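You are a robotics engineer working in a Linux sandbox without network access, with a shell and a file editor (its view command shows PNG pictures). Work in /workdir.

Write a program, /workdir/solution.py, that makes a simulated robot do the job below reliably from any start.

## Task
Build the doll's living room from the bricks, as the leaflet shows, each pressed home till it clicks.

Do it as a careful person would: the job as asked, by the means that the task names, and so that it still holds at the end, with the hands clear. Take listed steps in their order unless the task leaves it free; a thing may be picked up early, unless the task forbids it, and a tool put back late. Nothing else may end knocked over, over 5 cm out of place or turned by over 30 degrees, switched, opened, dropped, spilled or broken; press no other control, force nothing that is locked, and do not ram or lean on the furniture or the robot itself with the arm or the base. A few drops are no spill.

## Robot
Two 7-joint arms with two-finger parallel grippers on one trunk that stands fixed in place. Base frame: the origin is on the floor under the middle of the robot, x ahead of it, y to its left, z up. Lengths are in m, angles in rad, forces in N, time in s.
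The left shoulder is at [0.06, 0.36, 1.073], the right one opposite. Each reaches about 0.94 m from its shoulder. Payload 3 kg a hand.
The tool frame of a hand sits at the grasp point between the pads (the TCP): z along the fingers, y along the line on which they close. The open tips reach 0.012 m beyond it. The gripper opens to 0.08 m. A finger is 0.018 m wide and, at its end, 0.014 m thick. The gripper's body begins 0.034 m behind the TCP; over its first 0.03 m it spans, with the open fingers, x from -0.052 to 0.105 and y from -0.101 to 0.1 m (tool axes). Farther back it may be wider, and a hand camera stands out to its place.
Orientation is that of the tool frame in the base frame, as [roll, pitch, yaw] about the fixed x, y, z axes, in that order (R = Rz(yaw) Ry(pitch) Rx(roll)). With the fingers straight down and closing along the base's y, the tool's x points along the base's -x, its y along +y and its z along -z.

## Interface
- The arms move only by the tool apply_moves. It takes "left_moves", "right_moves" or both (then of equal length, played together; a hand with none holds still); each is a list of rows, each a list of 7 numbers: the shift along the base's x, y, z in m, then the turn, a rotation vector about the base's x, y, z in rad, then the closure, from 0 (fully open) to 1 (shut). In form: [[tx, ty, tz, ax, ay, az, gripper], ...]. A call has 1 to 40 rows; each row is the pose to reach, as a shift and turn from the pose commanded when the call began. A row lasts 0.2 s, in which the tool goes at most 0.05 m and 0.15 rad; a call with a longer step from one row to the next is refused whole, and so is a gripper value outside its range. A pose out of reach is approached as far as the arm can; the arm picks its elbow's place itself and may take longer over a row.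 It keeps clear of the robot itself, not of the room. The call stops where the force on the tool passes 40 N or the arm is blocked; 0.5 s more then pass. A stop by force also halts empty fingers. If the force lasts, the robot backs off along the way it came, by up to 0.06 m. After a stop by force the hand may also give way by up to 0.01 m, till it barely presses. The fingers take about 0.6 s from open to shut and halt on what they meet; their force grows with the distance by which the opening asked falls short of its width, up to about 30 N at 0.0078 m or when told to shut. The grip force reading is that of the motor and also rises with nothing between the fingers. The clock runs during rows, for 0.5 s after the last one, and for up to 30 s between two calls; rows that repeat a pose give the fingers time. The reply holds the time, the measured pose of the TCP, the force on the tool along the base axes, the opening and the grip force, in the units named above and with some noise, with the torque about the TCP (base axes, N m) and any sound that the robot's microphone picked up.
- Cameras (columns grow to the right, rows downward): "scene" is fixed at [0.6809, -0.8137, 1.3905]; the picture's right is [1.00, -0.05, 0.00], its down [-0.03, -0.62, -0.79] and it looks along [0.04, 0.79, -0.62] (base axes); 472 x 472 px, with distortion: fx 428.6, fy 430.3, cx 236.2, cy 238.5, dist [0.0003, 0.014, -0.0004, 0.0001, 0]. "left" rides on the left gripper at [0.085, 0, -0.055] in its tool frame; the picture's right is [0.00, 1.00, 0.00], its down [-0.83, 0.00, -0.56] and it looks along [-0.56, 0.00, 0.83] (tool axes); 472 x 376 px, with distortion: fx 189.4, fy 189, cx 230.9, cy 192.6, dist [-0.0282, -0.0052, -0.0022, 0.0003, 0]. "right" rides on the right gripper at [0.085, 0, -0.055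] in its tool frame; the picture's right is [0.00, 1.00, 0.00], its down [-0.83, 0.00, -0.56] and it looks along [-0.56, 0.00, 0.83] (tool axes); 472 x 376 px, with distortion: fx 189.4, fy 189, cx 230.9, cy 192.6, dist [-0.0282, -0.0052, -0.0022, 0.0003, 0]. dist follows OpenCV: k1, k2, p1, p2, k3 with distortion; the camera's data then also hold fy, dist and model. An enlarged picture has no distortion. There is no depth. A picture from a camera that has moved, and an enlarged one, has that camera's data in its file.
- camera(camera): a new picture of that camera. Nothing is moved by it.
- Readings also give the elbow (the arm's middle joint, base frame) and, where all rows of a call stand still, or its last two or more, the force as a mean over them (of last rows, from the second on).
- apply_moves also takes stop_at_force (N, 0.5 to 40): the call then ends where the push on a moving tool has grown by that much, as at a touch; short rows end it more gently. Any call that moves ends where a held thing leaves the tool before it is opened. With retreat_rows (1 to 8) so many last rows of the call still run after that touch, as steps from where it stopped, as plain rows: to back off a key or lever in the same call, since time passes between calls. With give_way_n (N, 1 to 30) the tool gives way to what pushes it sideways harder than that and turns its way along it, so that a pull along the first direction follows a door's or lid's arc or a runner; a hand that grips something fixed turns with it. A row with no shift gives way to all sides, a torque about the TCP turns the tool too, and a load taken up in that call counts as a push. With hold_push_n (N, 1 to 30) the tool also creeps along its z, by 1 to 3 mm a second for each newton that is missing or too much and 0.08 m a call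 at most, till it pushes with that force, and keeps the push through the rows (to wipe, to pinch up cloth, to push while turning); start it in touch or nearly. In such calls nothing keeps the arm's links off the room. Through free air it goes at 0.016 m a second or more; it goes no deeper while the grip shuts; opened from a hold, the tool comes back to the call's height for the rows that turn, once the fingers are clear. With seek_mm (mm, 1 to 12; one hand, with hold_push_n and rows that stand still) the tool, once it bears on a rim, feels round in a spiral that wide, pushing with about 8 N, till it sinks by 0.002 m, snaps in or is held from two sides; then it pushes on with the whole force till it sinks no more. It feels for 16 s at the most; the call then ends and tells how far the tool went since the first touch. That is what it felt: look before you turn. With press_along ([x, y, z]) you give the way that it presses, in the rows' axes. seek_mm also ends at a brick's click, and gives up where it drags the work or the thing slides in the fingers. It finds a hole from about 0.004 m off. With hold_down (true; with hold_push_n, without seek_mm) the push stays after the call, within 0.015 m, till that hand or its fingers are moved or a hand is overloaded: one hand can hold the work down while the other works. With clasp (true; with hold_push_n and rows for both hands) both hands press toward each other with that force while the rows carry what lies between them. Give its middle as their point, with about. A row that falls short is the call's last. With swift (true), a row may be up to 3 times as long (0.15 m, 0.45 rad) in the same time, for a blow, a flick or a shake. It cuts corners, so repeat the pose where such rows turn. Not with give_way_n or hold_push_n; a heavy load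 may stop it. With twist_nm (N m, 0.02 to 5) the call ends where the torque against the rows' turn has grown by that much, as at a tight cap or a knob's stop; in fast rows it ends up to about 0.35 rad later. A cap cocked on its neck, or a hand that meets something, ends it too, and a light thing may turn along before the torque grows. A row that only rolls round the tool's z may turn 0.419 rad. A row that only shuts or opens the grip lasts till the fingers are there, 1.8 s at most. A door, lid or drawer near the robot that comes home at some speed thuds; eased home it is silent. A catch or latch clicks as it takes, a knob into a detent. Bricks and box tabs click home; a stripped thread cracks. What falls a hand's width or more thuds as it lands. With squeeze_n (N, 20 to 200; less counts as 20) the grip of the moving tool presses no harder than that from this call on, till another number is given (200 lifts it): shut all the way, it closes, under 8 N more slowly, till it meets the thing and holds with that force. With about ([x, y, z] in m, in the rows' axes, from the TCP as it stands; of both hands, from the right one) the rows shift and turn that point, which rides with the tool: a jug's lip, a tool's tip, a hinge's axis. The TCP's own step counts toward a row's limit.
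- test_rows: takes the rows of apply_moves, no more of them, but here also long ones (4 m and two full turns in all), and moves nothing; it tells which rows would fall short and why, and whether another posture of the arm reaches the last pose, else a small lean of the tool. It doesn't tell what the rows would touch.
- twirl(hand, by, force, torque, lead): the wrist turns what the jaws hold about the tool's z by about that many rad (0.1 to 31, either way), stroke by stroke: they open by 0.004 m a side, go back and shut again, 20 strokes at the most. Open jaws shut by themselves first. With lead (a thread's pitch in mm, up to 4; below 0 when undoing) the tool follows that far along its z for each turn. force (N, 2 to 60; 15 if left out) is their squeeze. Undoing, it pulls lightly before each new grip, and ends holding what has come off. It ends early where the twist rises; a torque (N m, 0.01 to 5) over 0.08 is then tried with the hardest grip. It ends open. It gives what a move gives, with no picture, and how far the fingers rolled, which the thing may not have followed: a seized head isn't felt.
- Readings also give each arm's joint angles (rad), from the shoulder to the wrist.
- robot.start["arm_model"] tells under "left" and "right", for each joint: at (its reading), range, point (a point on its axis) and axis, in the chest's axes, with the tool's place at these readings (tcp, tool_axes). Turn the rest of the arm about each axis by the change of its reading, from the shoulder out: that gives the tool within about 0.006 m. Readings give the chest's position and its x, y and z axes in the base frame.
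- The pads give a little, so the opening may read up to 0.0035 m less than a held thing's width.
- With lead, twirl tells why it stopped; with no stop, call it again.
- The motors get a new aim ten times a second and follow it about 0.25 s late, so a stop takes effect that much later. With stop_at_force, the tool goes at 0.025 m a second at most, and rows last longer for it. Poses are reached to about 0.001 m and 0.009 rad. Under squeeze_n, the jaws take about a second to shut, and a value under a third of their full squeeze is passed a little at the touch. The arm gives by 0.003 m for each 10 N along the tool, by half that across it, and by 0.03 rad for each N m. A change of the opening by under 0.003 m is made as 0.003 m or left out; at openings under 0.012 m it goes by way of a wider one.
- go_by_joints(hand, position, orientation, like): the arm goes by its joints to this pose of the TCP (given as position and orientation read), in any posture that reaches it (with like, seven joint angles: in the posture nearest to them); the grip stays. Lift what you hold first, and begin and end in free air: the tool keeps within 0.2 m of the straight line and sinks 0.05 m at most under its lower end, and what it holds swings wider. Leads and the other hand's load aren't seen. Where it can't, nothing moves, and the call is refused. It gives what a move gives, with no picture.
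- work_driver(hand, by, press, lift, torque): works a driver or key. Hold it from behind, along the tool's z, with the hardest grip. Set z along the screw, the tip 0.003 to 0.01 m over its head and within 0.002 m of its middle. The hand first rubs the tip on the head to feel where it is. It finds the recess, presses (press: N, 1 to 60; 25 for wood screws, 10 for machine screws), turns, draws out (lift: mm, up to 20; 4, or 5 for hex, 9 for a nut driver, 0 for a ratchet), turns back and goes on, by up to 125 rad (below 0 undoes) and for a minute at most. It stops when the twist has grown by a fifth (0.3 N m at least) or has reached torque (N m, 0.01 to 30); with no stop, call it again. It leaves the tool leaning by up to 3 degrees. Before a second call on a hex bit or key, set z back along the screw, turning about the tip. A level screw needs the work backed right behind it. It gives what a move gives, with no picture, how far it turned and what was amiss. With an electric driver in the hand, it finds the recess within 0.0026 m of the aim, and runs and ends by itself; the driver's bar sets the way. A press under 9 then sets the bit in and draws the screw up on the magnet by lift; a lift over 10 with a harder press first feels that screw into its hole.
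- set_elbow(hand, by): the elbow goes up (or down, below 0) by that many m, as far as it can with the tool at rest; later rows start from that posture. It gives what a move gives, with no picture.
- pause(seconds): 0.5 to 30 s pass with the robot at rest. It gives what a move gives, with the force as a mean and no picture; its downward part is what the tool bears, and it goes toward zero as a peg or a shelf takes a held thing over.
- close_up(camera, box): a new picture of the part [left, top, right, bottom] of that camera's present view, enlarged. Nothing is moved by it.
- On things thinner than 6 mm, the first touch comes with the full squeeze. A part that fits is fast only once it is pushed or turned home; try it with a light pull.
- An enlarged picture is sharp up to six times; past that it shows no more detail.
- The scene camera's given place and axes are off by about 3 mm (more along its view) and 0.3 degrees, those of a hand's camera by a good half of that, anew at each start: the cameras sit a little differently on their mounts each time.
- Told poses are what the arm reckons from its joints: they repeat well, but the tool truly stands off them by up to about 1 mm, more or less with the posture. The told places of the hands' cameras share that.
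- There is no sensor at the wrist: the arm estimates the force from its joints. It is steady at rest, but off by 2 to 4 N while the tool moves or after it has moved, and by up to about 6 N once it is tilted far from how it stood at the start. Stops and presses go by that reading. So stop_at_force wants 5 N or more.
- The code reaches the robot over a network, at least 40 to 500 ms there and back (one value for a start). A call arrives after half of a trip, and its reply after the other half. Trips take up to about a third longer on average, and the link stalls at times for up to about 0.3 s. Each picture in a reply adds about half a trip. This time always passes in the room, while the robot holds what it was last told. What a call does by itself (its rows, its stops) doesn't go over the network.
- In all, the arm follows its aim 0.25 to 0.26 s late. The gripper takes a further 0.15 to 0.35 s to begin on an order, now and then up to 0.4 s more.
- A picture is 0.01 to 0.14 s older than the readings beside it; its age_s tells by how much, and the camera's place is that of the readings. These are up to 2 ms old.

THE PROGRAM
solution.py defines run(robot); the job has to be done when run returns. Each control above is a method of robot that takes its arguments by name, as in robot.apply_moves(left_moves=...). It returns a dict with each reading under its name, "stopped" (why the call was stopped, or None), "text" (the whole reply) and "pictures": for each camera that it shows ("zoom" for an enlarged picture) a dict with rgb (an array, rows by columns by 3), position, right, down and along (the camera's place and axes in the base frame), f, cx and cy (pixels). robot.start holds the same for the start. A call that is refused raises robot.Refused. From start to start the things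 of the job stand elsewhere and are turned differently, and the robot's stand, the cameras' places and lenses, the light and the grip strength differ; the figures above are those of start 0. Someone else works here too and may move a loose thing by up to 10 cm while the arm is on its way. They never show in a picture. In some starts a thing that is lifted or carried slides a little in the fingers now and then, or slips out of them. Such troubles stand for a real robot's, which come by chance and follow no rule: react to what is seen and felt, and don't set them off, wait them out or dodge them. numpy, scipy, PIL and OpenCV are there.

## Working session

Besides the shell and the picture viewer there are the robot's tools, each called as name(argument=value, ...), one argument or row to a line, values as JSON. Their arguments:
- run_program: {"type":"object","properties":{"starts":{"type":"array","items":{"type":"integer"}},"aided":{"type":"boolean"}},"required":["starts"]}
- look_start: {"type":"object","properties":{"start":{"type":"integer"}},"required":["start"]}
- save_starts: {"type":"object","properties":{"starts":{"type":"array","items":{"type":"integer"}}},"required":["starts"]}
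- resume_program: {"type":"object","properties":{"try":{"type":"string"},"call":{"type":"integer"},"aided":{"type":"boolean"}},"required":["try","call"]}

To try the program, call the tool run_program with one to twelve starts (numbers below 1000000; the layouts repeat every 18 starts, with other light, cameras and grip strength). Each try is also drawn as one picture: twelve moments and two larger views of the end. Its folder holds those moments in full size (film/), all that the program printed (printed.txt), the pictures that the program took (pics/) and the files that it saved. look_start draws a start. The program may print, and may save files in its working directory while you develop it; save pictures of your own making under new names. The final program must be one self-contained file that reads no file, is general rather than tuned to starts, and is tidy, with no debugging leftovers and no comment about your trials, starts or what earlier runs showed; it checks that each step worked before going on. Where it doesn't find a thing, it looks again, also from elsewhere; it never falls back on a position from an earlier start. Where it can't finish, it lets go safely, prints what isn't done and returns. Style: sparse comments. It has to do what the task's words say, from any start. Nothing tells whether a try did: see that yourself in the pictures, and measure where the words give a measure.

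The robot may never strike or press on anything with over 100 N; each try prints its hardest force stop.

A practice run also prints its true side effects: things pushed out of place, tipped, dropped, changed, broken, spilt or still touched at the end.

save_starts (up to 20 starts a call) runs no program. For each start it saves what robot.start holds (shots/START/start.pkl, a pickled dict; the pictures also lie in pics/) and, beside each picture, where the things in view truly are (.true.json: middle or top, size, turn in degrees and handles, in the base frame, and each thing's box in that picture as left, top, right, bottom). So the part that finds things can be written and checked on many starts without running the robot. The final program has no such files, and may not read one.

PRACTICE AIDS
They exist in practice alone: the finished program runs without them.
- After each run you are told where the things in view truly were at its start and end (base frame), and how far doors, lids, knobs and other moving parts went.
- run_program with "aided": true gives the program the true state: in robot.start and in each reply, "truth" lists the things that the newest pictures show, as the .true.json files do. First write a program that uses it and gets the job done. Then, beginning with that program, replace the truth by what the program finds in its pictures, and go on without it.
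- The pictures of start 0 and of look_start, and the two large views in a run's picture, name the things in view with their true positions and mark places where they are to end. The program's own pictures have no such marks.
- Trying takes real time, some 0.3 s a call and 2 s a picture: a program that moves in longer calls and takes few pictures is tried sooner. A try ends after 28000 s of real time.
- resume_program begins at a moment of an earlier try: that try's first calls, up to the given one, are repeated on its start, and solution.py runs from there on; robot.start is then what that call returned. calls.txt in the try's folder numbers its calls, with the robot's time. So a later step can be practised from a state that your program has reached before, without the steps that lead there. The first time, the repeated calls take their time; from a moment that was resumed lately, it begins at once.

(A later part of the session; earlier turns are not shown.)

run_program(
  starts=[108,109,110,111,112,113,114,115,116,117,124,125],
)

```text
start 108: the program ran to its end; ended at 924 s after 589 calls; force stops 0; side effects: none; picture: runs/013_start108/film.png
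truly, at the start (base frame, m): beige base plate middle [0.751, -0.018, 0.751], turned -88.0 degrees; red two-by-three brick middle [0.859, 0.352, 0.758], turned -88.0 degrees; red two-by-three brick middle [0.738, 0.344, 0.758], turned 94.0 degrees; red two-by-three brick middle [0.759, -0.189, 0.758], turned 90.0 degrees; red two-by-three brick middle [0.707, -0.38, 0.758], turned 91.0 degrees; red two-by-three brick middle [0.824, -0.187, 0.758], turned -88.0 degrees; red two-by-three brick middle [0.737, 0.268, 0.758], turned -87.0 degrees; blue two-by-two building tile middle [0.802, 0.281, 0.749], turned 90.0 degrees; white two-by-two building tile middle [0.76, -0.258, 0.749], turned -84.0 degrees; white two-by-two building tile middle [0.831, -0.331, 0.749], turned -92.0 degrees; blue two-by-two building tile middle [0.679, 0.165, 0.749], turned 92.0 degrees; red one-by-four brick middle [0.667, 0.243, 0.758], turned 92.0 degrees; red one-by-four brick middle [0.663, 0.337, 0.758], turned 93.0 degrees; red two-by-three brick middle [0.795, 0.349, 0.758], turned 96.0 degrees; red two-by-three brick middle [0.823, -0.262, 0.758], turned -86.0 degrees; white two-by-two brick middle [0.865, 0.283, 0.758], turned 93.0 degrees
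truly, at the end (base frame, m): beige base plate middle [0.745, -0.005, 0.751], turned -88.0 degrees; red two-by-three brick middle [0.783, 0.076, 0.783], turned 1.0 degrees; red two-by-three brick middle [0.784, 0.044, 0.764], turned -178.0 degrees; red two-by-three brick middle [0.786, -0.02, 0.764], turned -178.0 degrees; red two-by-three brick middle [0.787, -0.084, 0.783], turned -179.0 degrees; red two-by-three brick middle [0.787, -0.084, 0.764], turned 1.0 degrees; red two-by-three brick middle [0.783, 0.076, 0.764], turned 1.0 degrees; blue two-by-two building tile middle [0.779, -0.052, 0.775], turned 2.0 degrees; white two-by-two building tile middle [0.777, 0.012, 0.775], turned -89.0 degrees; white two-by-two building tile middle [0.778, -0.02, 0.775], turned -179.0 degrees; blue two-by-two building tile middle [0.776, 0.044, 0.775], turned 92.0 degrees; red one-by-four brick middle [0.802, -0.036, 0.783], turned 92.0 degrees; red one-by-four brick middle [0.801, 0.028, 0.783], turned 92.0 degrees; red two-by-three brick middle [0.785, 0.012, 0.764], turned 2.0 degrees; red two-by-three brick middle [0.787, -0.052, 0.764], turned 2.0 degrees; white two-by-two brick middle [0.712, 0.042, 0.764], turned 91.0 degrees
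trying again: stopped in row 8 (right hand): the held thing left the tool; the commanded pose is now the measured one
trying again: the blue tile is no longer there
the living room is built
clicks 20 pulled [-0.01   0.008  0.   ]
sim 924 real 2138

start 109: the program ran to its end; ended at 909 s after 594 calls; force stops 0; side effects: none; picture: runs/013_start109/film.png
truly, at the start (base frame, m): beige base plate middle [0.759, -0.029, 0.751], turned -89.0 degrees; red two-by-three brick middle [0.87, 0.34, 0.758], turned -89.0 degrees; red two-by-three brick middle [0.749, 0.334, 0.758], turned 94.0 degrees; red two-by-three brick middle [0.765, -0.199, 0.758], turned 89.0 degrees; red two-by-three brick middle [0.711, -0.39, 0.758], turned 91.0 degrees; red two-by-three brick middle [0.831, -0.198, 0.758], turned -89.0 degrees; red two-by-three brick middle [0.747, 0.258, 0.758], turned -87.0 degrees; blue two-by-two building tile middle [0.812, 0.27, 0.749], turned 90.0 degrees; white two-by-two building tile middle [0.766, -0.269, 0.749], turned -85.0 degrees; white two-by-two building tile middle [0.836, -0.342, 0.749], turned -92.0 degrees; blue two-by-two building tile middle [0.688, 0.155, 0.749], turned 92.0 degrees; red one-by-four brick middle [0.677, 0.233, 0.758], turned 92.0 degrees; red one-by-four brick middle [0.673, 0.328, 0.758], turned 93.0 degrees; red two-by-three brick middle [0.806, 0.338, 0.758], turned 96.0 degrees; red two-by-three brick middle [0.828, -0.273, 0.758], turned -87.0 degrees; white two-by-two brick middle [0.875, 0.272, 0.758], turned 92.0 degrees
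truly, at the end (base frame, m): beige base plate middle [0.741, -0.019, 0.751], turned -89.0 degrees; red two-by-three brick middle [0.78, 0.061, 0.783], turned 1.0 degrees; red two-by-three brick middle [0.781, 0.029, 0.764], turned -179.0 degrees; red two-by-three brick middle [0.782, -0.035, 0.764], turned -179.0 degrees; red two-by-three brick middle [0.782, -0.099, 0.783], turned -179.0 degrees; red two-by-three brick middle [0.782, -0.099, 0.764], turned 1.0 degrees; red two-by-three brick middle [0.78, 0.061, 0.764], turned 1.0 degrees; blue two-by-two building tile middle [0.773, 0.029, 0.775], turned 1.0 degrees; white two-by-two building tile middle [0.773, -0.003, 0.775], turned -89.0 degrees; white two-by-two building tile middle [0.774, -0.035, 0.775], turned -179.0 degrees; blue two-by-two building tile middle [0.774, -0.067, 0.775], turned 91.0 degrees; red one-by-four brick middle [0.798, -0.051, 0.783], turned 91.0 degrees; red one-by-four brick middle [0.797, 0.013, 0.783], turned 91.0 degrees; red two-by-three brick middle [0.781, -0.003, 0.764], turned 1.0 degrees; red two-by-three brick middle [0.782, -0.067, 0.764], turned 1.0 degrees; white two-by-two brick middle [0.709, 0.028, 0.764], turned 91.0 degrees
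the living room is built
clicks 20 pulled [-0.019  0.007  0.   ]
sim 909 real 2190

start 110: the program ran to its end; ended at 1010 s after 573 calls; force stops 0; side effects: none; picture: runs/013_start110/film.png
truly, at the start (base frame, m): beige base plate middle [0.76, -0.017, 0.751], turned -89.0 degrees; red two-by-three brick middle [0.875, 0.351, 0.758], turned -89.0 degrees; red two-by-three brick middle [0.753, 0.345, 0.758], turned 93.0 degrees; red two-by-three brick middle [0.766, -0.188, 0.758], turned 89.0 degrees; red two-by-three brick middle [0.71, -0.378, 0.758], turned 90.0 degrees; red two-by-three brick middle [0.831, -0.187, 0.758], turned -89.0 degrees; red two-by-three brick middle [0.751, 0.27, 0.758], turned -88.0 degrees; blue two-by-two building tile middle [0.816, 0.281, 0.749], turned 89.0 degrees; white two-by-two building tile middle [0.766, -0.257, 0.749], turned -85.0 degrees; white two-by-two building tile middle [0.835, -0.331, 0.749], turned -93.0 degrees; blue two-by-two building tile middle [0.691, 0.167, 0.749], turned 91.0 degrees; red one-by-four brick middle [0.68, 0.246, 0.758], turned 91.0 degrees; red one-by-four brick middle [0.678, 0.34, 0.758], turned 92.0 degrees; red two-by-three brick middle [0.81, 0.349, 0.758], turned 95.0 degrees; red two-by-three brick middle [0.828, -0.262, 0.758], turned -87.0 degrees; white two-by-two brick middle [0.879, 0.282, 0.758], turned 92.0 degrees
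truly, at the end (base frame, m): beige base plate middle [0.728, 0.042, 0.751], turned -91.0 degrees; red two-by-three brick middle [0.769, 0.121, 0.783], turned -1.0 degrees; red two-by-three brick middle [0.769, 0.121, 0.764], turned 179.0 degrees; red two-by-three brick middle [0.767, 0.025, 0.764], turned 179.0 degrees; red two-by-three brick middle [0.767, -0.007, 0.764], turned 179.0 degrees; red two-by-three brick middle [0.766, -0.039, 0.783], turned 179.0 degrees; red two-by-three brick middle [0.769, 0.089, 0.764], turned -1.0 degrees; blue two-by-two building tile middle [0.761, 0.089, 0.775], turned -1.0 degrees; white two-by-two building tile middle [0.76, 0.057, 0.775], turned -91.0 degrees; white two-by-two building tile middle [0.759, 0.025, 0.775], turned 179.0 degrees; blue two-by-two building tile middle [0.759, -0.007, 0.775], turned 89.0 degrees; red one-by-four brick middle [0.783, 0.008, 0.783], turned 89.0 degrees; red one-by-four brick middle [0.784, 0.072, 0.783], turned 89.0 degrees; red two-by-three brick middle [0.768, 0.057, 0.764], turned -1.0 degrees; red two-by-three brick middle [0.766, -0.039, 0.764], turned -1.0 degrees; white two-by-two brick middle [0.697, 0.09, 0.764], turned 89.0 degrees
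trying again: the base plate has moved
the living room is built
clicks 20 pulled [ 0.018 -0.     0.   ]
sim 1010 real 2315

start 111: the program ran to its end; ended at 1082 s after 588 calls; force stops 0; side effects: none; picture: runs/013_start111/film.png
truly, at the start (base frame, m): beige base plate middle [0.76, -0.007, 0.751], turned -89.0 degrees; red two-by-three brick middle [0.873, 0.362, 0.758], turned -89.0 degrees; red two-by-three brick middle [0.751, 0.356, 0.758], turned 93.0 degrees; red two-by-three brick middle [0.767, -0.177, 0.758], turned 89.0 degrees; red two-by-three brick middle [0.712, -0.367, 0.758], turned 91.0 degrees; red two-by-three brick middle [0.832, -0.176, 0.758], turned -89.0 degrees; red two-by-three brick middle [0.75, 0.28, 0.758], turned -87.0 degrees; blue two-by-two building tile middle [0.815, 0.292, 0.749], turned 89.0 degrees; white two-by-two building tile middle [0.767, -0.247, 0.749], turned -85.0 degrees; white two-by-two building tile middle [0.837, -0.32, 0.749], turned -92.0 degrees; blue two-by-two building tile middle [0.691, 0.177, 0.749], turned 92.0 degrees; red one-by-four brick middle [0.679, 0.256, 0.758], turned 91.0 degrees; red one-by-four brick middle [0.676, 0.35, 0.758], turned 93.0 degrees; red two-by-three brick middle [0.809, 0.36, 0.758], turned 95.0 degrees; red two-by-three brick middle [0.829, -0.251, 0.758], turned -87.0 degrees; white two-by-two brick middle [0.877, 0.293, 0.758], turned 92.0 degrees
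truly, at the end (base frame, m): beige base plate middle [0.753, 0.0, 0.751], turned -89.0 degrees; red two-by-three brick middle [0.792, 0.08, 0.783], turned 1.0 degrees; red two-by-three brick middle [0.793, 0.049, 0.764], turned -179.0 degrees; red two-by-three brick middle [0.794, -0.015, 0.764], turned -179.0 degrees; red two-by-three brick middle [0.794, -0.079, 0.764], turned -179.0 degrees; red two-by-three brick middle [0.794, -0.079, 0.783], turned -179.0 degrees; red two-by-three brick middle [0.792, 0.081, 0.764], turned 1.0 degrees; blue two-by-two building tile middle [0.785, 0.048, 0.775], turned 0.0 degrees; white two-by-two building tile middle [0.785, 0.016, 0.775], turned -90.0 degrees; white two-by-two building tile middle [0.786, -0.016, 0.775], turned -179.0 degrees; blue two-by-two building tile middle [0.786, -0.048, 0.775], turned 91.0 degrees; red one-by-four brick middle [0.81, -0.031, 0.783], turned 91.0 degrees; red one-by-four brick middle [0.809, 0.033, 0.783], turned 91.0 degrees; red two-by-three brick middle [0.793, 0.017, 0.764], turned 1.0 degrees; red two-by-three brick middle [0.794, -0.047, 0.764], turned 1.0 degrees; white two-by-two brick middle [0.721, 0.048, 0.764], turned 90.0 degrees
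trying again: the red 2x3 brick is no longer there
the living room is built
clicks 20 pulled [-0.01   0.007  0.   ]
sim 1082 real 2440

start 112: the program ran to its end; ended at 887 s after 577 calls; force stops 0; side effects: none; picture: runs/013_start112/film.png
truly, at the start (base frame, m): beige base plate middle [0.749, -0.016, 0.751], turned -94.0 degrees; red two-by-three brick middle [0.891, 0.342, 0.758], turned -94.0 degrees; red two-by-three brick middle [0.77, 0.346, 0.758], turned 89.0 degrees; red two-by-three brick middle [0.741, -0.187, 0.758], turned 85.0 degrees; red two-by-three brick middle [0.671, -0.372, 0.758], turned 86.0 degrees; red two-by-three brick middle [0.806, -0.191, 0.758], turned -94.0 degrees; red two-by-three brick middle [0.762, 0.271, 0.758], turned -92.0 degrees; blue two-by-two building tile middle [0.828, 0.277, 0.749], turned 85.0 degrees; white two-by-two building tile middle [0.736, -0.256, 0.749], turned -89.0 degrees; white two-by-two building tile middle [0.799, -0.335, 0.749], turned -97.0 degrees; blue two-by-two building tile middle [0.694, 0.173, 0.749], turned 87.0 degrees; red one-by-four brick middle [0.69, 0.252, 0.758], turned 87.0 degrees; red one-by-four brick middle [0.694, 0.346, 0.758], turned 88.0 degrees; red two-by-three brick middle [0.827, 0.345, 0.758], turned 91.0 degrees; red two-by-three brick middle [0.798, -0.265, 0.758], turned -92.0 degrees; white two-by-two brick middle [0.89, 0.273, 0.758], turned 87.0 degrees
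truly, at the end (base frame, m): beige base plate middle [0.744, -0.015, 0.751], turned -95.0 degrees; red two-by-three brick middle [0.791, 0.061, 0.783], turned -5.0 degrees; red two-by-three brick middle [0.788, 0.029, 0.764], turned -5.0 degrees; red two-by-three brick middle [0.783, -0.035, 0.764], turned 175.0 degrees; red two-by-three brick middle [0.777, -0.099, 0.784], turned -5.0 degrees; red two-by-three brick middle [0.777, -0.099, 0.764], turned 175.0 degrees; red two-by-three brick middle [0.791, 0.061, 0.764], turned 175.0 degrees; blue two-by-two building tile middle [0.78, 0.03, 0.775], turned -5.0 degrees; white two-by-two building tile middle [0.778, -0.002, 0.775], turned -95.0 degrees; white two-by-two building tile middle [0.775, -0.034, 0.775], turned 175.0 degrees; blue two-by-two building tile middle [0.772, -0.066, 0.775], turned 85.0 degrees; red one-by-four brick middle [0.797, -0.052, 0.783], turned 85.0 degrees; red one-by-four brick middle [0.803, 0.011, 0.783], turned 85.0 degrees; red two-by-three brick middle [0.786, -0.003, 0.764], turned -5.0 degrees; red two-by-three brick middle [0.78, -0.067, 0.764], turned -5.0 degrees; white two-by-two brick middle [0.717, 0.035, 0.764], turned 85.0 degrees
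trying again: the white 2x2 brick is no longer there
the living room is built
clicks 20 pulled [-0.001 -0.002  0.   ]
sim 887 real 2112

start 113: the program ran to its end; ended at 893 s after 576 calls; force stops 0; side effects: none; picture: runs/013_start113/film.png
truly, at the start (base frame, m): beige base plate middle [0.751, -0.057, 0.751], turned -90.0 degrees; red two-by-three brick middle [0.872, 0.31, 0.758], turned -90.0 degrees; red two-by-three brick middle [0.75, 0.306, 0.758], turned 92.0 degrees; red two-by-three brick middle [0.754, -0.227, 0.758], turned 88.0 degrees; red two-by-three brick middle [0.695, -0.416, 0.758], turned 89.0 degrees; red two-by-three brick middle [0.819, -0.227, 0.758], turned -90.0 degrees; red two-by-three brick middle [0.747, 0.23, 0.758], turned -88.0 degrees; blue two-by-two building tile middle [0.812, 0.24, 0.749], turned 88.0 degrees; white two-by-two building tile middle [0.753, -0.297, 0.749], turned -86.0 degrees; white two-by-two building tile middle [0.821, -0.372, 0.749], turned -93.0 degrees; blue two-by-two building tile middle [0.685, 0.129, 0.749], turned 90.0 degrees; red one-by-four brick middle [0.676, 0.208, 0.758], turned 90.0 degrees; red one-by-four brick middle [0.674, 0.302, 0.758], turned 91.0 degrees; red two-by-three brick middle [0.807, 0.309, 0.758], turned 94.0 degrees; red two-by-three brick middle [0.815, -0.302, 0.758], turned -88.0 degrees; white two-by-two brick middle [0.875, 0.241, 0.758], turned 91.0 degrees
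truly, at the end (base frame, m): beige base plate middle [0.732, -0.035, 0.751], turned -88.0 degrees; red two-by-three brick middle [0.77, 0.046, 0.783], turned 2.0 degrees; red two-by-three brick middle [0.77, 0.014, 0.764], turned -178.0 degrees; red two-by-three brick middle [0.772, -0.05, 0.764], turned -178.0 degrees; red two-by-three brick middle [0.774, -0.114, 0.783], turned -179.0 degrees; red two-by-three brick middle [0.774, -0.114, 0.764], turned 2.0 degrees; red two-by-three brick middle [0.77, 0.046, 0.764], turned 2.0 degrees; blue two-by-two building tile middle [0.762, 0.014, 0.775], turned 1.0 degrees; white two-by-two building tile middle [0.763, -0.018, 0.775], turned -89.0 degrees; white two-by-two building tile middle [0.764, -0.05, 0.775], turned -178.0 degrees; blue two-by-two building tile middle [0.765, -0.082, 0.775], turned 91.0 degrees; red one-by-four brick middle [0.789, -0.065, 0.783], turned 92.0 degrees; red one-by-four brick middle [0.787, -0.001, 0.783], turned 92.0 degrees; red two-by-three brick middle [0.771, -0.018, 0.764], turned 2.0 degrees; red two-by-three brick middle [0.773, -0.082, 0.764], turned 2.0 degrees; white two-by-two brick middle [0.698, 0.012, 0.764], turned 91.0 degrees
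the living room is built
clicks 20 pulled [-0.021  0.019  0.   ]
sim 893 real 2093

start 114: the program ran to its end; ended at 876 s after 561 calls; force stops 0; side effects: none; picture: runs/013_start114/film.png
truly, at the start (base frame, m): beige base plate middle [0.745, -0.046, 0.751], turned -90.0 degrees; red two-by-three brick middle [0.865, 0.32, 0.758], turned -90.0 degrees; red two-by-three brick middle [0.743, 0.316, 0.758], turned 92.0 degrees; red two-by-three brick middle [0.748, -0.217, 0.758], turned 88.0 degrees; red two-by-three brick middle [0.69, -0.406, 0.758], turned 90.0 degrees; red two-by-three brick middle [0.814, -0.217, 0.758], turned -90.0 degrees; red two-by-three brick middle [0.74, 0.241, 0.758], turned -88.0 degrees; blue two-by-two building tile middle [0.805, 0.251, 0.749], turned 88.0 degrees; white two-by-two building tile middle [0.748, -0.287, 0.749], turned -86.0 degrees; white two-by-two building tile middle [0.816, -0.361, 0.749], turned -93.0 degrees; blue two-by-two building tile middle [0.679, 0.139, 0.749], turned 90.0 degrees; red one-by-four brick middle [0.669, 0.217, 0.758], turned 90.0 degrees; red one-by-four brick middle [0.668, 0.312, 0.758], turned 91.0 degrees; red two-by-three brick middle [0.8, 0.319, 0.758], turned 94.0 degrees; red two-by-three brick middle [0.81, -0.292, 0.758], turned -88.0 degrees; white two-by-two brick middle [0.868, 0.252, 0.758], turned 91.0 degrees
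truly, at the end (base frame, m): beige base plate middle [0.728, -0.032, 0.751], turned -88.0 degrees; red two-by-three brick middle [0.766, 0.049, 0.783], turned 2.0 degrees; red two-by-three brick middle [0.767, 0.017, 0.764], turned -178.0 degrees; red two-by-three brick middle [0.769, -0.047, 0.764], turned -178.0 degrees; red two-by-three brick middle [0.77, -0.111, 0.783], turned 2.0 degrees; red two-by-three brick middle [0.77, -0.111, 0.764], turned -178.0 degrees; red two-by-three brick middle [0.766, 0.049, 0.764], turned 2.0 degrees; blue two-by-two building tile middle [0.759, 0.017, 0.775], turned 2.0 degrees; white two-by-two building tile middle [0.76, -0.015, 0.775], turned -89.0 degrees; white two-by-two building tile middle [0.761, -0.047, 0.775], turned -178.0 degrees; blue two-by-two building tile middle [0.761, -0.079, 0.775], turned 92.0 degrees; red one-by-four brick middle [0.785, -0.063, 0.783], turned 92.0 degrees; red one-by-four brick middle [0.783, 0.001, 0.783], turned 92.0 degrees; red two-by-three brick middle [0.768, -0.015, 0.764], turned 1.0 degrees; red two-by-three brick middle [0.769, -0.079, 0.764], turned 2.0 degrees; white two-by-two brick middle [0.695, 0.015, 0.764], turned 92.0 degrees
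the living room is built
clicks 20 pulled [-0.021  0.018  0.   ]
sim 876 real 1953

start 115: the program ran to its end; ended at 1064 s after 620 calls; force stops 0; side effects: none; picture: runs/013_start115/film.png
truly, at the start (base frame, m): beige base plate middle [0.765, -0.034, 0.751], turned -91.0 degrees; red two-by-three brick middle [0.892, 0.33, 0.758], turned -91.0 degrees; red two-by-three brick middle [0.771, 0.329, 0.758], turned 91.0 degrees; red two-by-three brick middle [0.764, -0.205, 0.758], turned 87.0 degrees; red two-by-three brick middle [0.702, -0.392, 0.758], turned 88.0 degrees; red two-by-three brick middle [0.829, -0.206, 0.758], turned -91.0 degrees; red two-by-three brick middle [0.766, 0.253, 0.758], turned -90.0 degrees; blue two-by-two building tile middle [0.832, 0.262, 0.749], turned 87.0 degrees; white two-by-two building tile middle [0.762, -0.274, 0.749], turned -87.0 degrees; white two-by-two building tile middle [0.828, -0.35, 0.749], turned -95.0 degrees; blue two-by-two building tile middle [0.703, 0.153, 0.749], turned 89.0 degrees; red one-by-four brick middle [0.694, 0.232, 0.758], turned 89.0 degrees; red one-by-four brick middle [0.695, 0.326, 0.758], turned 90.0 degrees; red two-by-three brick middle [0.828, 0.33, 0.758], turned 93.0 degrees; red two-by-three brick middle [0.824, -0.281, 0.758], turned -89.0 degrees; white two-by-two brick middle [0.894, 0.261, 0.758], turned 90.0 degrees
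truly, at the end (base frame, m): beige base plate middle [0.745, -0.024, 0.751], turned -93.0 degrees; red two-by-three brick middle [0.789, 0.054, 0.783], turned -3.0 degrees; red two-by-three brick middle [0.789, 0.054, 0.764], turned -3.0 degrees; red two-by-three brick middle [0.784, -0.042, 0.764], turned 177.0 degrees; red two-by-three brick middle [0.782, -0.074, 0.764], turned -3.0 degrees; red two-by-three brick middle [0.781, -0.105, 0.783], turned 177.0 degrees; red two-by-three brick middle [0.787, 0.022, 0.764], turned -3.0 degrees; blue two-by-two building tile middle [0.779, 0.023, 0.775], turned -3.0 degrees; white two-by-two building tile middle [0.778, -0.009, 0.775], turned -93.0 degrees; white two-by-two building tile middle [0.776, -0.041, 0.775], turned -93.0 degrees; blue two-by-two building tile middle [0.775, -0.073, 0.775], turned 87.0 degrees; red one-by-four brick middle [0.799, -0.058, 0.783], turned 87.0 degrees; red one-by-four brick middle [0.803, 0.006, 0.783], turned 87.0 degrees; red two-by-three brick middle [0.786, -0.01, 0.764], turned -3.0 degrees; red two-by-three brick middle [0.781, -0.105, 0.764], turned -3.0 degrees; white two-by-two brick middle [0.715, 0.026, 0.764], turned 87.0 degrees
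trying again: the red 2x3 brick is no longer there
trying again: stopped in row 6 (right hand): the held thing left the tool; the commanded pose is now the measured one
trying again: stopped in row 3 (right hand): the held thing left the tool; the commanded pose is now the measured one
the living room is built
clicks 20 pulled [-0.019  0.003  0.   ]
sim 1064 real 2428

start 116: the program ran to its end; ended at 963 s after 549 calls; force stops 0; side effects: none; picture: runs/013_start116/film.png
truly, at the start (base frame, m): beige base plate middle [0.752, 0.013, 0.751], turned -93.0 degrees; red two-by-three brick middle [0.89, 0.373, 0.758], turned -93.0 degrees; red two-by-three brick middle [0.768, 0.376, 0.758], turned 89.0 degrees; red two-by-three brick middle [0.747, -0.157, 0.758], turned 85.0 degrees; red two-by-three brick middle [0.679, -0.343, 0.758], turned 87.0 degrees; red two-by-three brick middle [0.812, -0.161, 0.758], turned -93.0 degrees; red two-by-three brick middle [0.762, 0.3, 0.758], turned -91.0 degrees; blue two-by-two building tile middle [0.828, 0.307, 0.749], turned 85.0 degrees; white two-by-two building tile middle [0.742, -0.227, 0.749], turned -89.0 degrees; white two-by-two building tile middle [0.807, -0.305, 0.749], turned -96.0 degrees; blue two-by-two building tile middle [0.696, 0.202, 0.749], turned 88.0 degrees; red one-by-four brick middle [0.69, 0.281, 0.758], turned 87.0 degrees; red one-by-four brick middle [0.693, 0.375, 0.758], turned 89.0 degrees; red two-by-three brick middle [0.826, 0.376, 0.758], turned 91.0 degrees; red two-by-three brick middle [0.804, -0.235, 0.758], turned -91.0 degrees; white two-by-two brick middle [0.89, 0.305, 0.758], turned 88.0 degrees
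truly, at the end (base frame, m): beige base plate middle [0.761, 0.016, 0.751], turned -97.0 degrees; red two-by-three brick middle [0.811, 0.09, 0.783], turned -7.0 degrees; red two-by-three brick middle [0.807, 0.058, 0.764], turned 173.0 degrees; red two-by-three brick middle [0.795, -0.037, 0.764], turned -7.0 degrees; red two-by-three brick middle [0.791, -0.069, 0.783], turned -7.0 degrees; red two-by-three brick middle [0.791, -0.069, 0.764], turned 173.0 degrees; red two-by-three brick middle [0.811, 0.09, 0.764], turned 173.0 degrees; blue two-by-two building tile middle [0.799, 0.059, 0.775], turned -7.0 degrees; white two-by-two building tile middle [0.795, 0.028, 0.775], turned -97.0 degrees; white two-by-two building tile middle [0.791, -0.004, 0.775], turned 173.0 degrees; blue two-by-two building tile middle [0.787, -0.036, 0.775], turned 83.0 degrees; red one-by-four brick middle [0.813, -0.023, 0.783], turned 83.0 degrees; red one-by-four brick middle [0.821, 0.041, 0.783], turned 83.0 degrees; red two-by-three brick middle [0.803, 0.027, 0.764], turned -7.0 degrees; red two-by-three brick middle [0.799, -0.005, 0.764], turned -7.0 degrees; white two-by-two brick middle [0.735, 0.067, 0.764], turned 83.0 degrees
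the living room is built
clicks 20 pulled [ 0.001 -0.002  0.   ]
sim 963 real 2148

start 117: the program ran to its end; ended at 1163 s after 660 calls; force stops 0; side effects: none; picture: runs/013_start117/film.png
truly, at the start (base frame, m): beige base plate middle [0.76, -0.065, 0.751], turned -92.0 degrees; red two-by-three brick middle [0.889, 0.298, 0.758], turned -91.0 degrees; red two-by-three brick middle [0.767, 0.297, 0.758], turned 91.0 degrees; red two-by-three brick middle [0.758, -0.236, 0.758], turned 87.0 degrees; red two-by-three brick middle [0.696, -0.423, 0.758], turned 88.0 degrees; red two-by-three brick middle [0.824, -0.237, 0.758], turned -92.0 degrees; red two-by-three brick middle [0.762, 0.222, 0.758], turned -90.0 degrees; blue two-by-two building tile middle [0.828, 0.23, 0.749], turned 87.0 degrees; white two-by-two building tile middle [0.756, -0.305, 0.749], turned -87.0 degrees; white two-by-two building tile middle [0.822, -0.382, 0.749], turned -95.0 degrees; blue two-by-two building tile middle [0.698, 0.122, 0.749], turned 89.0 degrees; red one-by-four brick middle [0.69, 0.201, 0.758], turned 89.0 degrees; red one-by-four brick middle [0.691, 0.295, 0.758], turned 90.0 degrees; red two-by-three brick middle [0.824, 0.299, 0.758], turned 93.0 degrees; red two-by-three brick middle [0.818, -0.312, 0.758], turned -90.0 degrees; white two-by-two brick middle [0.89, 0.23, 0.758], turned 89.0 degrees
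truly, at the end (base frame, m): beige base plate middle [0.721, -0.05, 0.751], turned -90.0 degrees; red two-by-three brick middle [0.762, 0.029, 0.783], turned 0.0 degrees; red two-by-three brick middle [0.762, -0.003, 0.764], turned 180.0 degrees; red two-by-three brick middle [0.761, -0.067, 0.764], turned 180.0 degrees; red two-by-three brick middle [0.761, -0.131, 0.783], turned 0.0 degrees; red two-by-three brick middle [0.761, -0.131, 0.764], turned 180.0 degrees; red two-by-three brick middle [0.762, 0.029, 0.764], turned 0.0 degrees; blue two-by-two building tile middle [0.754, -0.003, 0.775], turned 0.0 degrees; white two-by-two building tile middle [0.753, -0.035, 0.775], turned -90.0 degrees; white two-by-two building tile middle [0.753, -0.067, 0.775], turned 179.0 degrees; blue two-by-two building tile middle [0.753, -0.099, 0.775], turned 90.0 degrees; red one-by-four brick middle [0.777, -0.083, 0.783], turned 90.0 degrees; red one-by-four brick middle [0.777, -0.019, 0.783], turned 90.0 degrees; red two-by-three brick middle [0.761, -0.035, 0.764], turned 0.0 degrees; red two-by-three brick middle [0.761, -0.099, 0.764], turned 0.0 degrees; white two-by-two brick middle [0.89, 0.23, 0.758], turned 89.0 degrees
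trying again: stopped in row 7 (left hand): the held thing left the tool; the commanded pose is now the measured one
trying again: stopped in row 1 (right hand): the held thing left the tool; the commanded pose is now the measured one
trying again: no brown 2x2 brick is to be had
trying again: no brown 2x2 brick is to be had
trying again: what is in the way can't be gripped
trying again: no brown 2x2 brick is to be had
trying again: no brown 2x2 brick is to be had
trying again: no brown 2x2 brick is to be had
stopped: no brown 2x2 brick is to be had
not built: the last 6 pieces of the leaflet, from the brown 2x2 brick on
clicks 14 pulled [-0.042  0.012  0.   ]
sim 1163 real 2349

start 124: the program ran to its end; ended at 928 s after 596 calls; force stops 0; side effects: none; picture: runs/013_start124/film.png
truly, at the start (base frame, m): beige base plate middle [0.748, -0.027, 0.751], turned -88.0 degrees; red two-by-three brick middle [0.852, 0.345, 0.758], turned -88.0 degrees; red two-by-three brick middle [0.731, 0.336, 0.758], turned 95.0 degrees; red two-by-three brick middle [0.758, -0.197, 0.758], turned 90.0 degrees; red two-by-three brick middle [0.708, -0.388, 0.758], turned 92.0 degrees; red two-by-three brick middle [0.823, -0.194, 0.758], turned -88.0 degrees; red two-by-three brick middle [0.731, 0.26, 0.758], turned -86.0 degrees; blue two-by-two building tile middle [0.796, 0.273, 0.749], turned 91.0 degrees; white two-by-two building tile middle [0.76, -0.267, 0.749], turned -83.0 degrees; white two-by-two building tile middle [0.831, -0.338, 0.749], turned -91.0 degrees; blue two-by-two building tile middle [0.674, 0.156, 0.749], turned 93.0 degrees; red one-by-four brick middle [0.661, 0.234, 0.758], turned 93.0 degrees; red one-by-four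 brick middle [0.656, 0.328, 0.758], turned 94.0 degrees; red two-by-three brick middle [0.788, 0.341, 0.758], turned 97.0 degrees; red two-by-three brick middle [0.822, -0.269, 0.758], turned -86.0 degrees; white two-by-two brick middle [0.858, 0.276, 0.758], turned 93.0 degrees
truly, at the end (base frame, m): beige base plate middle [0.752, 0.009, 0.751], turned -83.0 degrees; red two-by-three brick middle [0.783, 0.093, 0.783], turned 7.0 degrees; red two-by-three brick middle [0.783, 0.093, 0.764], turned -173.0 degrees; red two-by-three brick middle [0.794, -0.002, 0.764], turned -173.0 degrees; red two-by-three brick middle [0.801, -0.065, 0.783], turned -173.0 degrees; red two-by-three brick middle [0.798, -0.034, 0.764], turned 7.0 degrees; red two-by-three brick middle [0.787, 0.062, 0.764], turned 7.0 degrees; blue two-by-two building tile middle [0.779, 0.061, 0.775], turned -173.0 degrees; white two-by-two building tile middle [0.782, 0.029, 0.775], turned -83.0 degrees; white two-by-two building tile middle [0.786, -0.003, 0.775], turned -173.0 degrees; blue two-by-two building tile middle [0.79, -0.035, 0.775], turned 97.0 degrees; red one-by-four brick middle [0.812, -0.016, 0.783], turned 97.0 degrees; red one-by-four brick middle [0.804, 0.048, 0.783], turned 97.0 degrees; red two-by-three brick middle [0.79, 0.03, 0.764], turned 7.0 degrees; red two-by-three brick middle [0.801, -0.065, 0.764], turned 7.0 degrees; white two-by-two brick middle [0.715, 0.053, 0.764], turned 97.0 degrees
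trying again: the base plate is not felt where it was seen
the living room is built
clicks 20 pulled [-0.092  0.026  0.   ]
sim 928 real 2199

start 125: the program ran to its end; ended at 917 s after 574 calls; force stops 0; side effects: none; picture: runs/013_start125/film.png
truly, at the start (base frame, m): beige base plate middle [0.736, 0.062, 0.751], turned -90.0 degrees; red two-by-three brick middle [0.853, 0.429, 0.758], turned -90.0 degrees; red two-by-three brick middle [0.731, 0.424, 0.758], turned 93.0 degrees; red two-by-three brick middle [0.74, -0.109, 0.758], turned 89.0 degrees; red two-by-three brick middle [0.683, -0.298, 0.758], turned 90.0 degrees; red two-by-three brick middle [0.805, -0.108, 0.758], turned -90.0 degrees; red two-by-three brick middle [0.729, 0.349, 0.758], turned -88.0 degrees; blue two-by-two building tile middle [0.794, 0.359, 0.749], turned 89.0 degrees; white two-by-two building tile middle [0.74, -0.178, 0.749], turned -85.0 degrees; white two-by-two building tile middle [0.808, -0.252, 0.749], turned -93.0 degrees; blue two-by-two building tile middle [0.668, 0.247, 0.749], turned 91.0 degrees; red one-by-four brick middle [0.658, 0.325, 0.758], turned 91.0 degrees; red one-by-four brick middle [0.656, 0.419, 0.758], turned 92.0 degrees; red two-by-three brick middle [0.788, 0.428, 0.758], turned 95.0 degrees; red two-by-three brick middle [0.802, -0.183, 0.758], turned -88.0 degrees; white two-by-two brick middle [0.857, 0.361, 0.758], turned 91.0 degrees
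truly, at the end (base frame, m): beige base plate middle [0.742, 0.065, 0.751], turned -90.0 degrees; red two-by-three brick middle [0.781, 0.145, 0.783], turned 1.0 degrees; red two-by-three brick middle [0.782, 0.113, 0.764], turned -180.0 degrees; red two-by-three brick middle [0.783, -0.015, 0.783], turned 0.0 degrees; red two-by-three brick middle [0.782, 0.049, 0.764], turned -180.0 degrees; red two-by-three brick middle [0.783, -0.015, 0.764], turned 0.0 degrees; red two-by-three brick middle [0.781, 0.145, 0.764], turned 0.0 degrees; blue two-by-two building tile middle [0.774, 0.113, 0.775], turned 0.0 degrees; white two-by-two building tile middle [0.774, 0.049, 0.775], turned -90.0 degrees; white two-by-two building tile middle [0.774, 0.081, 0.775], turned -180.0 degrees; blue two-by-two building tile middle [0.774, 0.017, 0.775], turned 91.0 degrees; red one-by-four brick middle [0.798, 0.033, 0.783], turned 90.0 degrees; red one-by-four brick middle [0.798, 0.097, 0.783], turned 90.0 degrees; red two-by-three brick middle [0.782, 0.081, 0.764], turned 0.0 degrees; red two-by-three brick middle [0.782, 0.017, 0.764], turned 0.0 degrees; white two-by-two brick middle [0.71, 0.112, 0.764], turned 90.0 degrees
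the living room is built
clicks 20 pulled [-0.001  0.     0.   ]
sim 917 real 2080
```

```bash
cd /workdir && ls runs | tail -14 && cp -r src src_013 && python3 brief.py 013_start117 | tail -n 9 | cut -c1-420; grep -h "left the tool" runs/013_*/log.txt | grep " mv " | cut -c1-130
```

```text
011_start105
012_start101
013_start108
013_start109
013_start110
013_start111
013_start112
013_start113
013_start114
013_start115
013_start116
013_start117
013_start124
013_start125
#393 13 red 2x3 brick R zzz [0.34 0.01 5.23 | 0.01 -0.06 0.02] P[49.0/2 48.6/10 46.5/14 45.4/15! 45.4/0 ] zS[-0.07 -0.38 -0.18 | 0.35 0.13 -0.13] 
#415 14 brown 2x2 brick <slide_plate [ 0.04 -0.05 #415> R z{['stopped in row 1 (right hand): the held thing left the tool; the commanded pose is now the measured one'] #433} <<set_on stopped in row 1 (right hand): the held thing left the tool; the commanded pose is now the measured one #433>> plate:0.62#436 
#436 14 brown 2x2 brick plate:0.64#442 plate:0.67#445 plate:0.55#448 plate:0.00#451 plate:0.55#454 plate:0.58#457 plate:0.53#460 plate:0.68#466 <<add no brown 2x2 brick is to be had #466>> plate:0.68#468 
#468 14 brown 2x2 brick plate:0.65#474 plate:0.67#477 plate:0.55#480 plate:0.00#483 plate:0.55#486 plate:0.58#489 plate:0.52#492 plate:0.66#498 <<add no brown 2x2 brick is to be had #498>> plate:0.66#500 
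#500 14 brown 2x2 brick plate:0.65#506 plate:0.67#509 plate:0.53#512 plate:0.00#515 plate:0.56#518 plate:0.58#521 plate:0.52#524 plate:0.66#530 <clear_away #530> <<clear_away what is in the way can't be gripped #530>> plate:0.69#532 
#532 14 brown 2x2 brick plate:0.66#538 plate:0.68#541 plate:0.52#544 plate:0.00#547 plate:0.58#550 plate:0.59#553 plate:0.53#556 plate:0.69#562 <<add no brown 2x2 brick is to be had #562>> plate:0.69#564 
#564 14 brown 2x2 brick plate:0.64#570 plate:0.67#573 plate:0.55#576 plate:0.00#579 plate:0.56#582 plate:0.58#585 plate:0.52#588 plate:0.68#594 <<add no brown 2x2 brick is to be had #594>> plate:0.69#596 
#596 14 brown 2x2 brick plate:0.64#602 plate:0.69#605 plate:0.56#608 plate:0.00#611 plate:0.57#614 plate:0.59#617 plate:0.51#620 plate:0.69#626 <<add no brown 2x2 brick is to be had #626>> plate:0.69#628 
#628 14 brown 2x2 brick plate:0.63#634 plate:0.68#637 plate:0.53#640 plate:0.00#643 plate:0.58#646 plate:0.59#649 plate:0.52#652 plate:0.69#658 <<add no brown 2x2 brick is to be had #658>> 
 325.6 #189   mv r 10 [-36.8 293.8   0.1] [-0.  -0.  -5.1] -> [0.7334, -0.0392, 0.8027] F [1.5, 0.8, -0.5] o 0.0 23.3  ['stopped i
 399.7 #228   mv r 13 [-110.5  340.4    0.2] [  0.    0.  -86.7] -> [0.7875, -0.2254, 0.8066] F [-0.1, -0.1, 0.4] o 0.0 32.2  ['st
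 799.6 #463   mv r 9 [  8.6 277.6   0.9] [-0.  -0.  -7.1] -> [0.704, -0.253, 0.8277] F [-0.3, -0.7, 0.8] o 0.0 31.3  ['stopped in 
 541.1 #337   mv l 9 [  49.4 -263.3    0. ] [ 0.   0.  -0.8] -> [0.7294, 0.0863, 0.8261] F [-1.9, -1.1, 1.7] o 0.0 18.6  ['stopped
 696.0 #433   mv r 1 [0.9 1.6 4.3] [-0.  -0.1  0.3] -> [0.6734, -0.1293, 0.8299] F [0.3, 0.2, 0.1] o 0.0 16.2  ['stopped in row 1 
```

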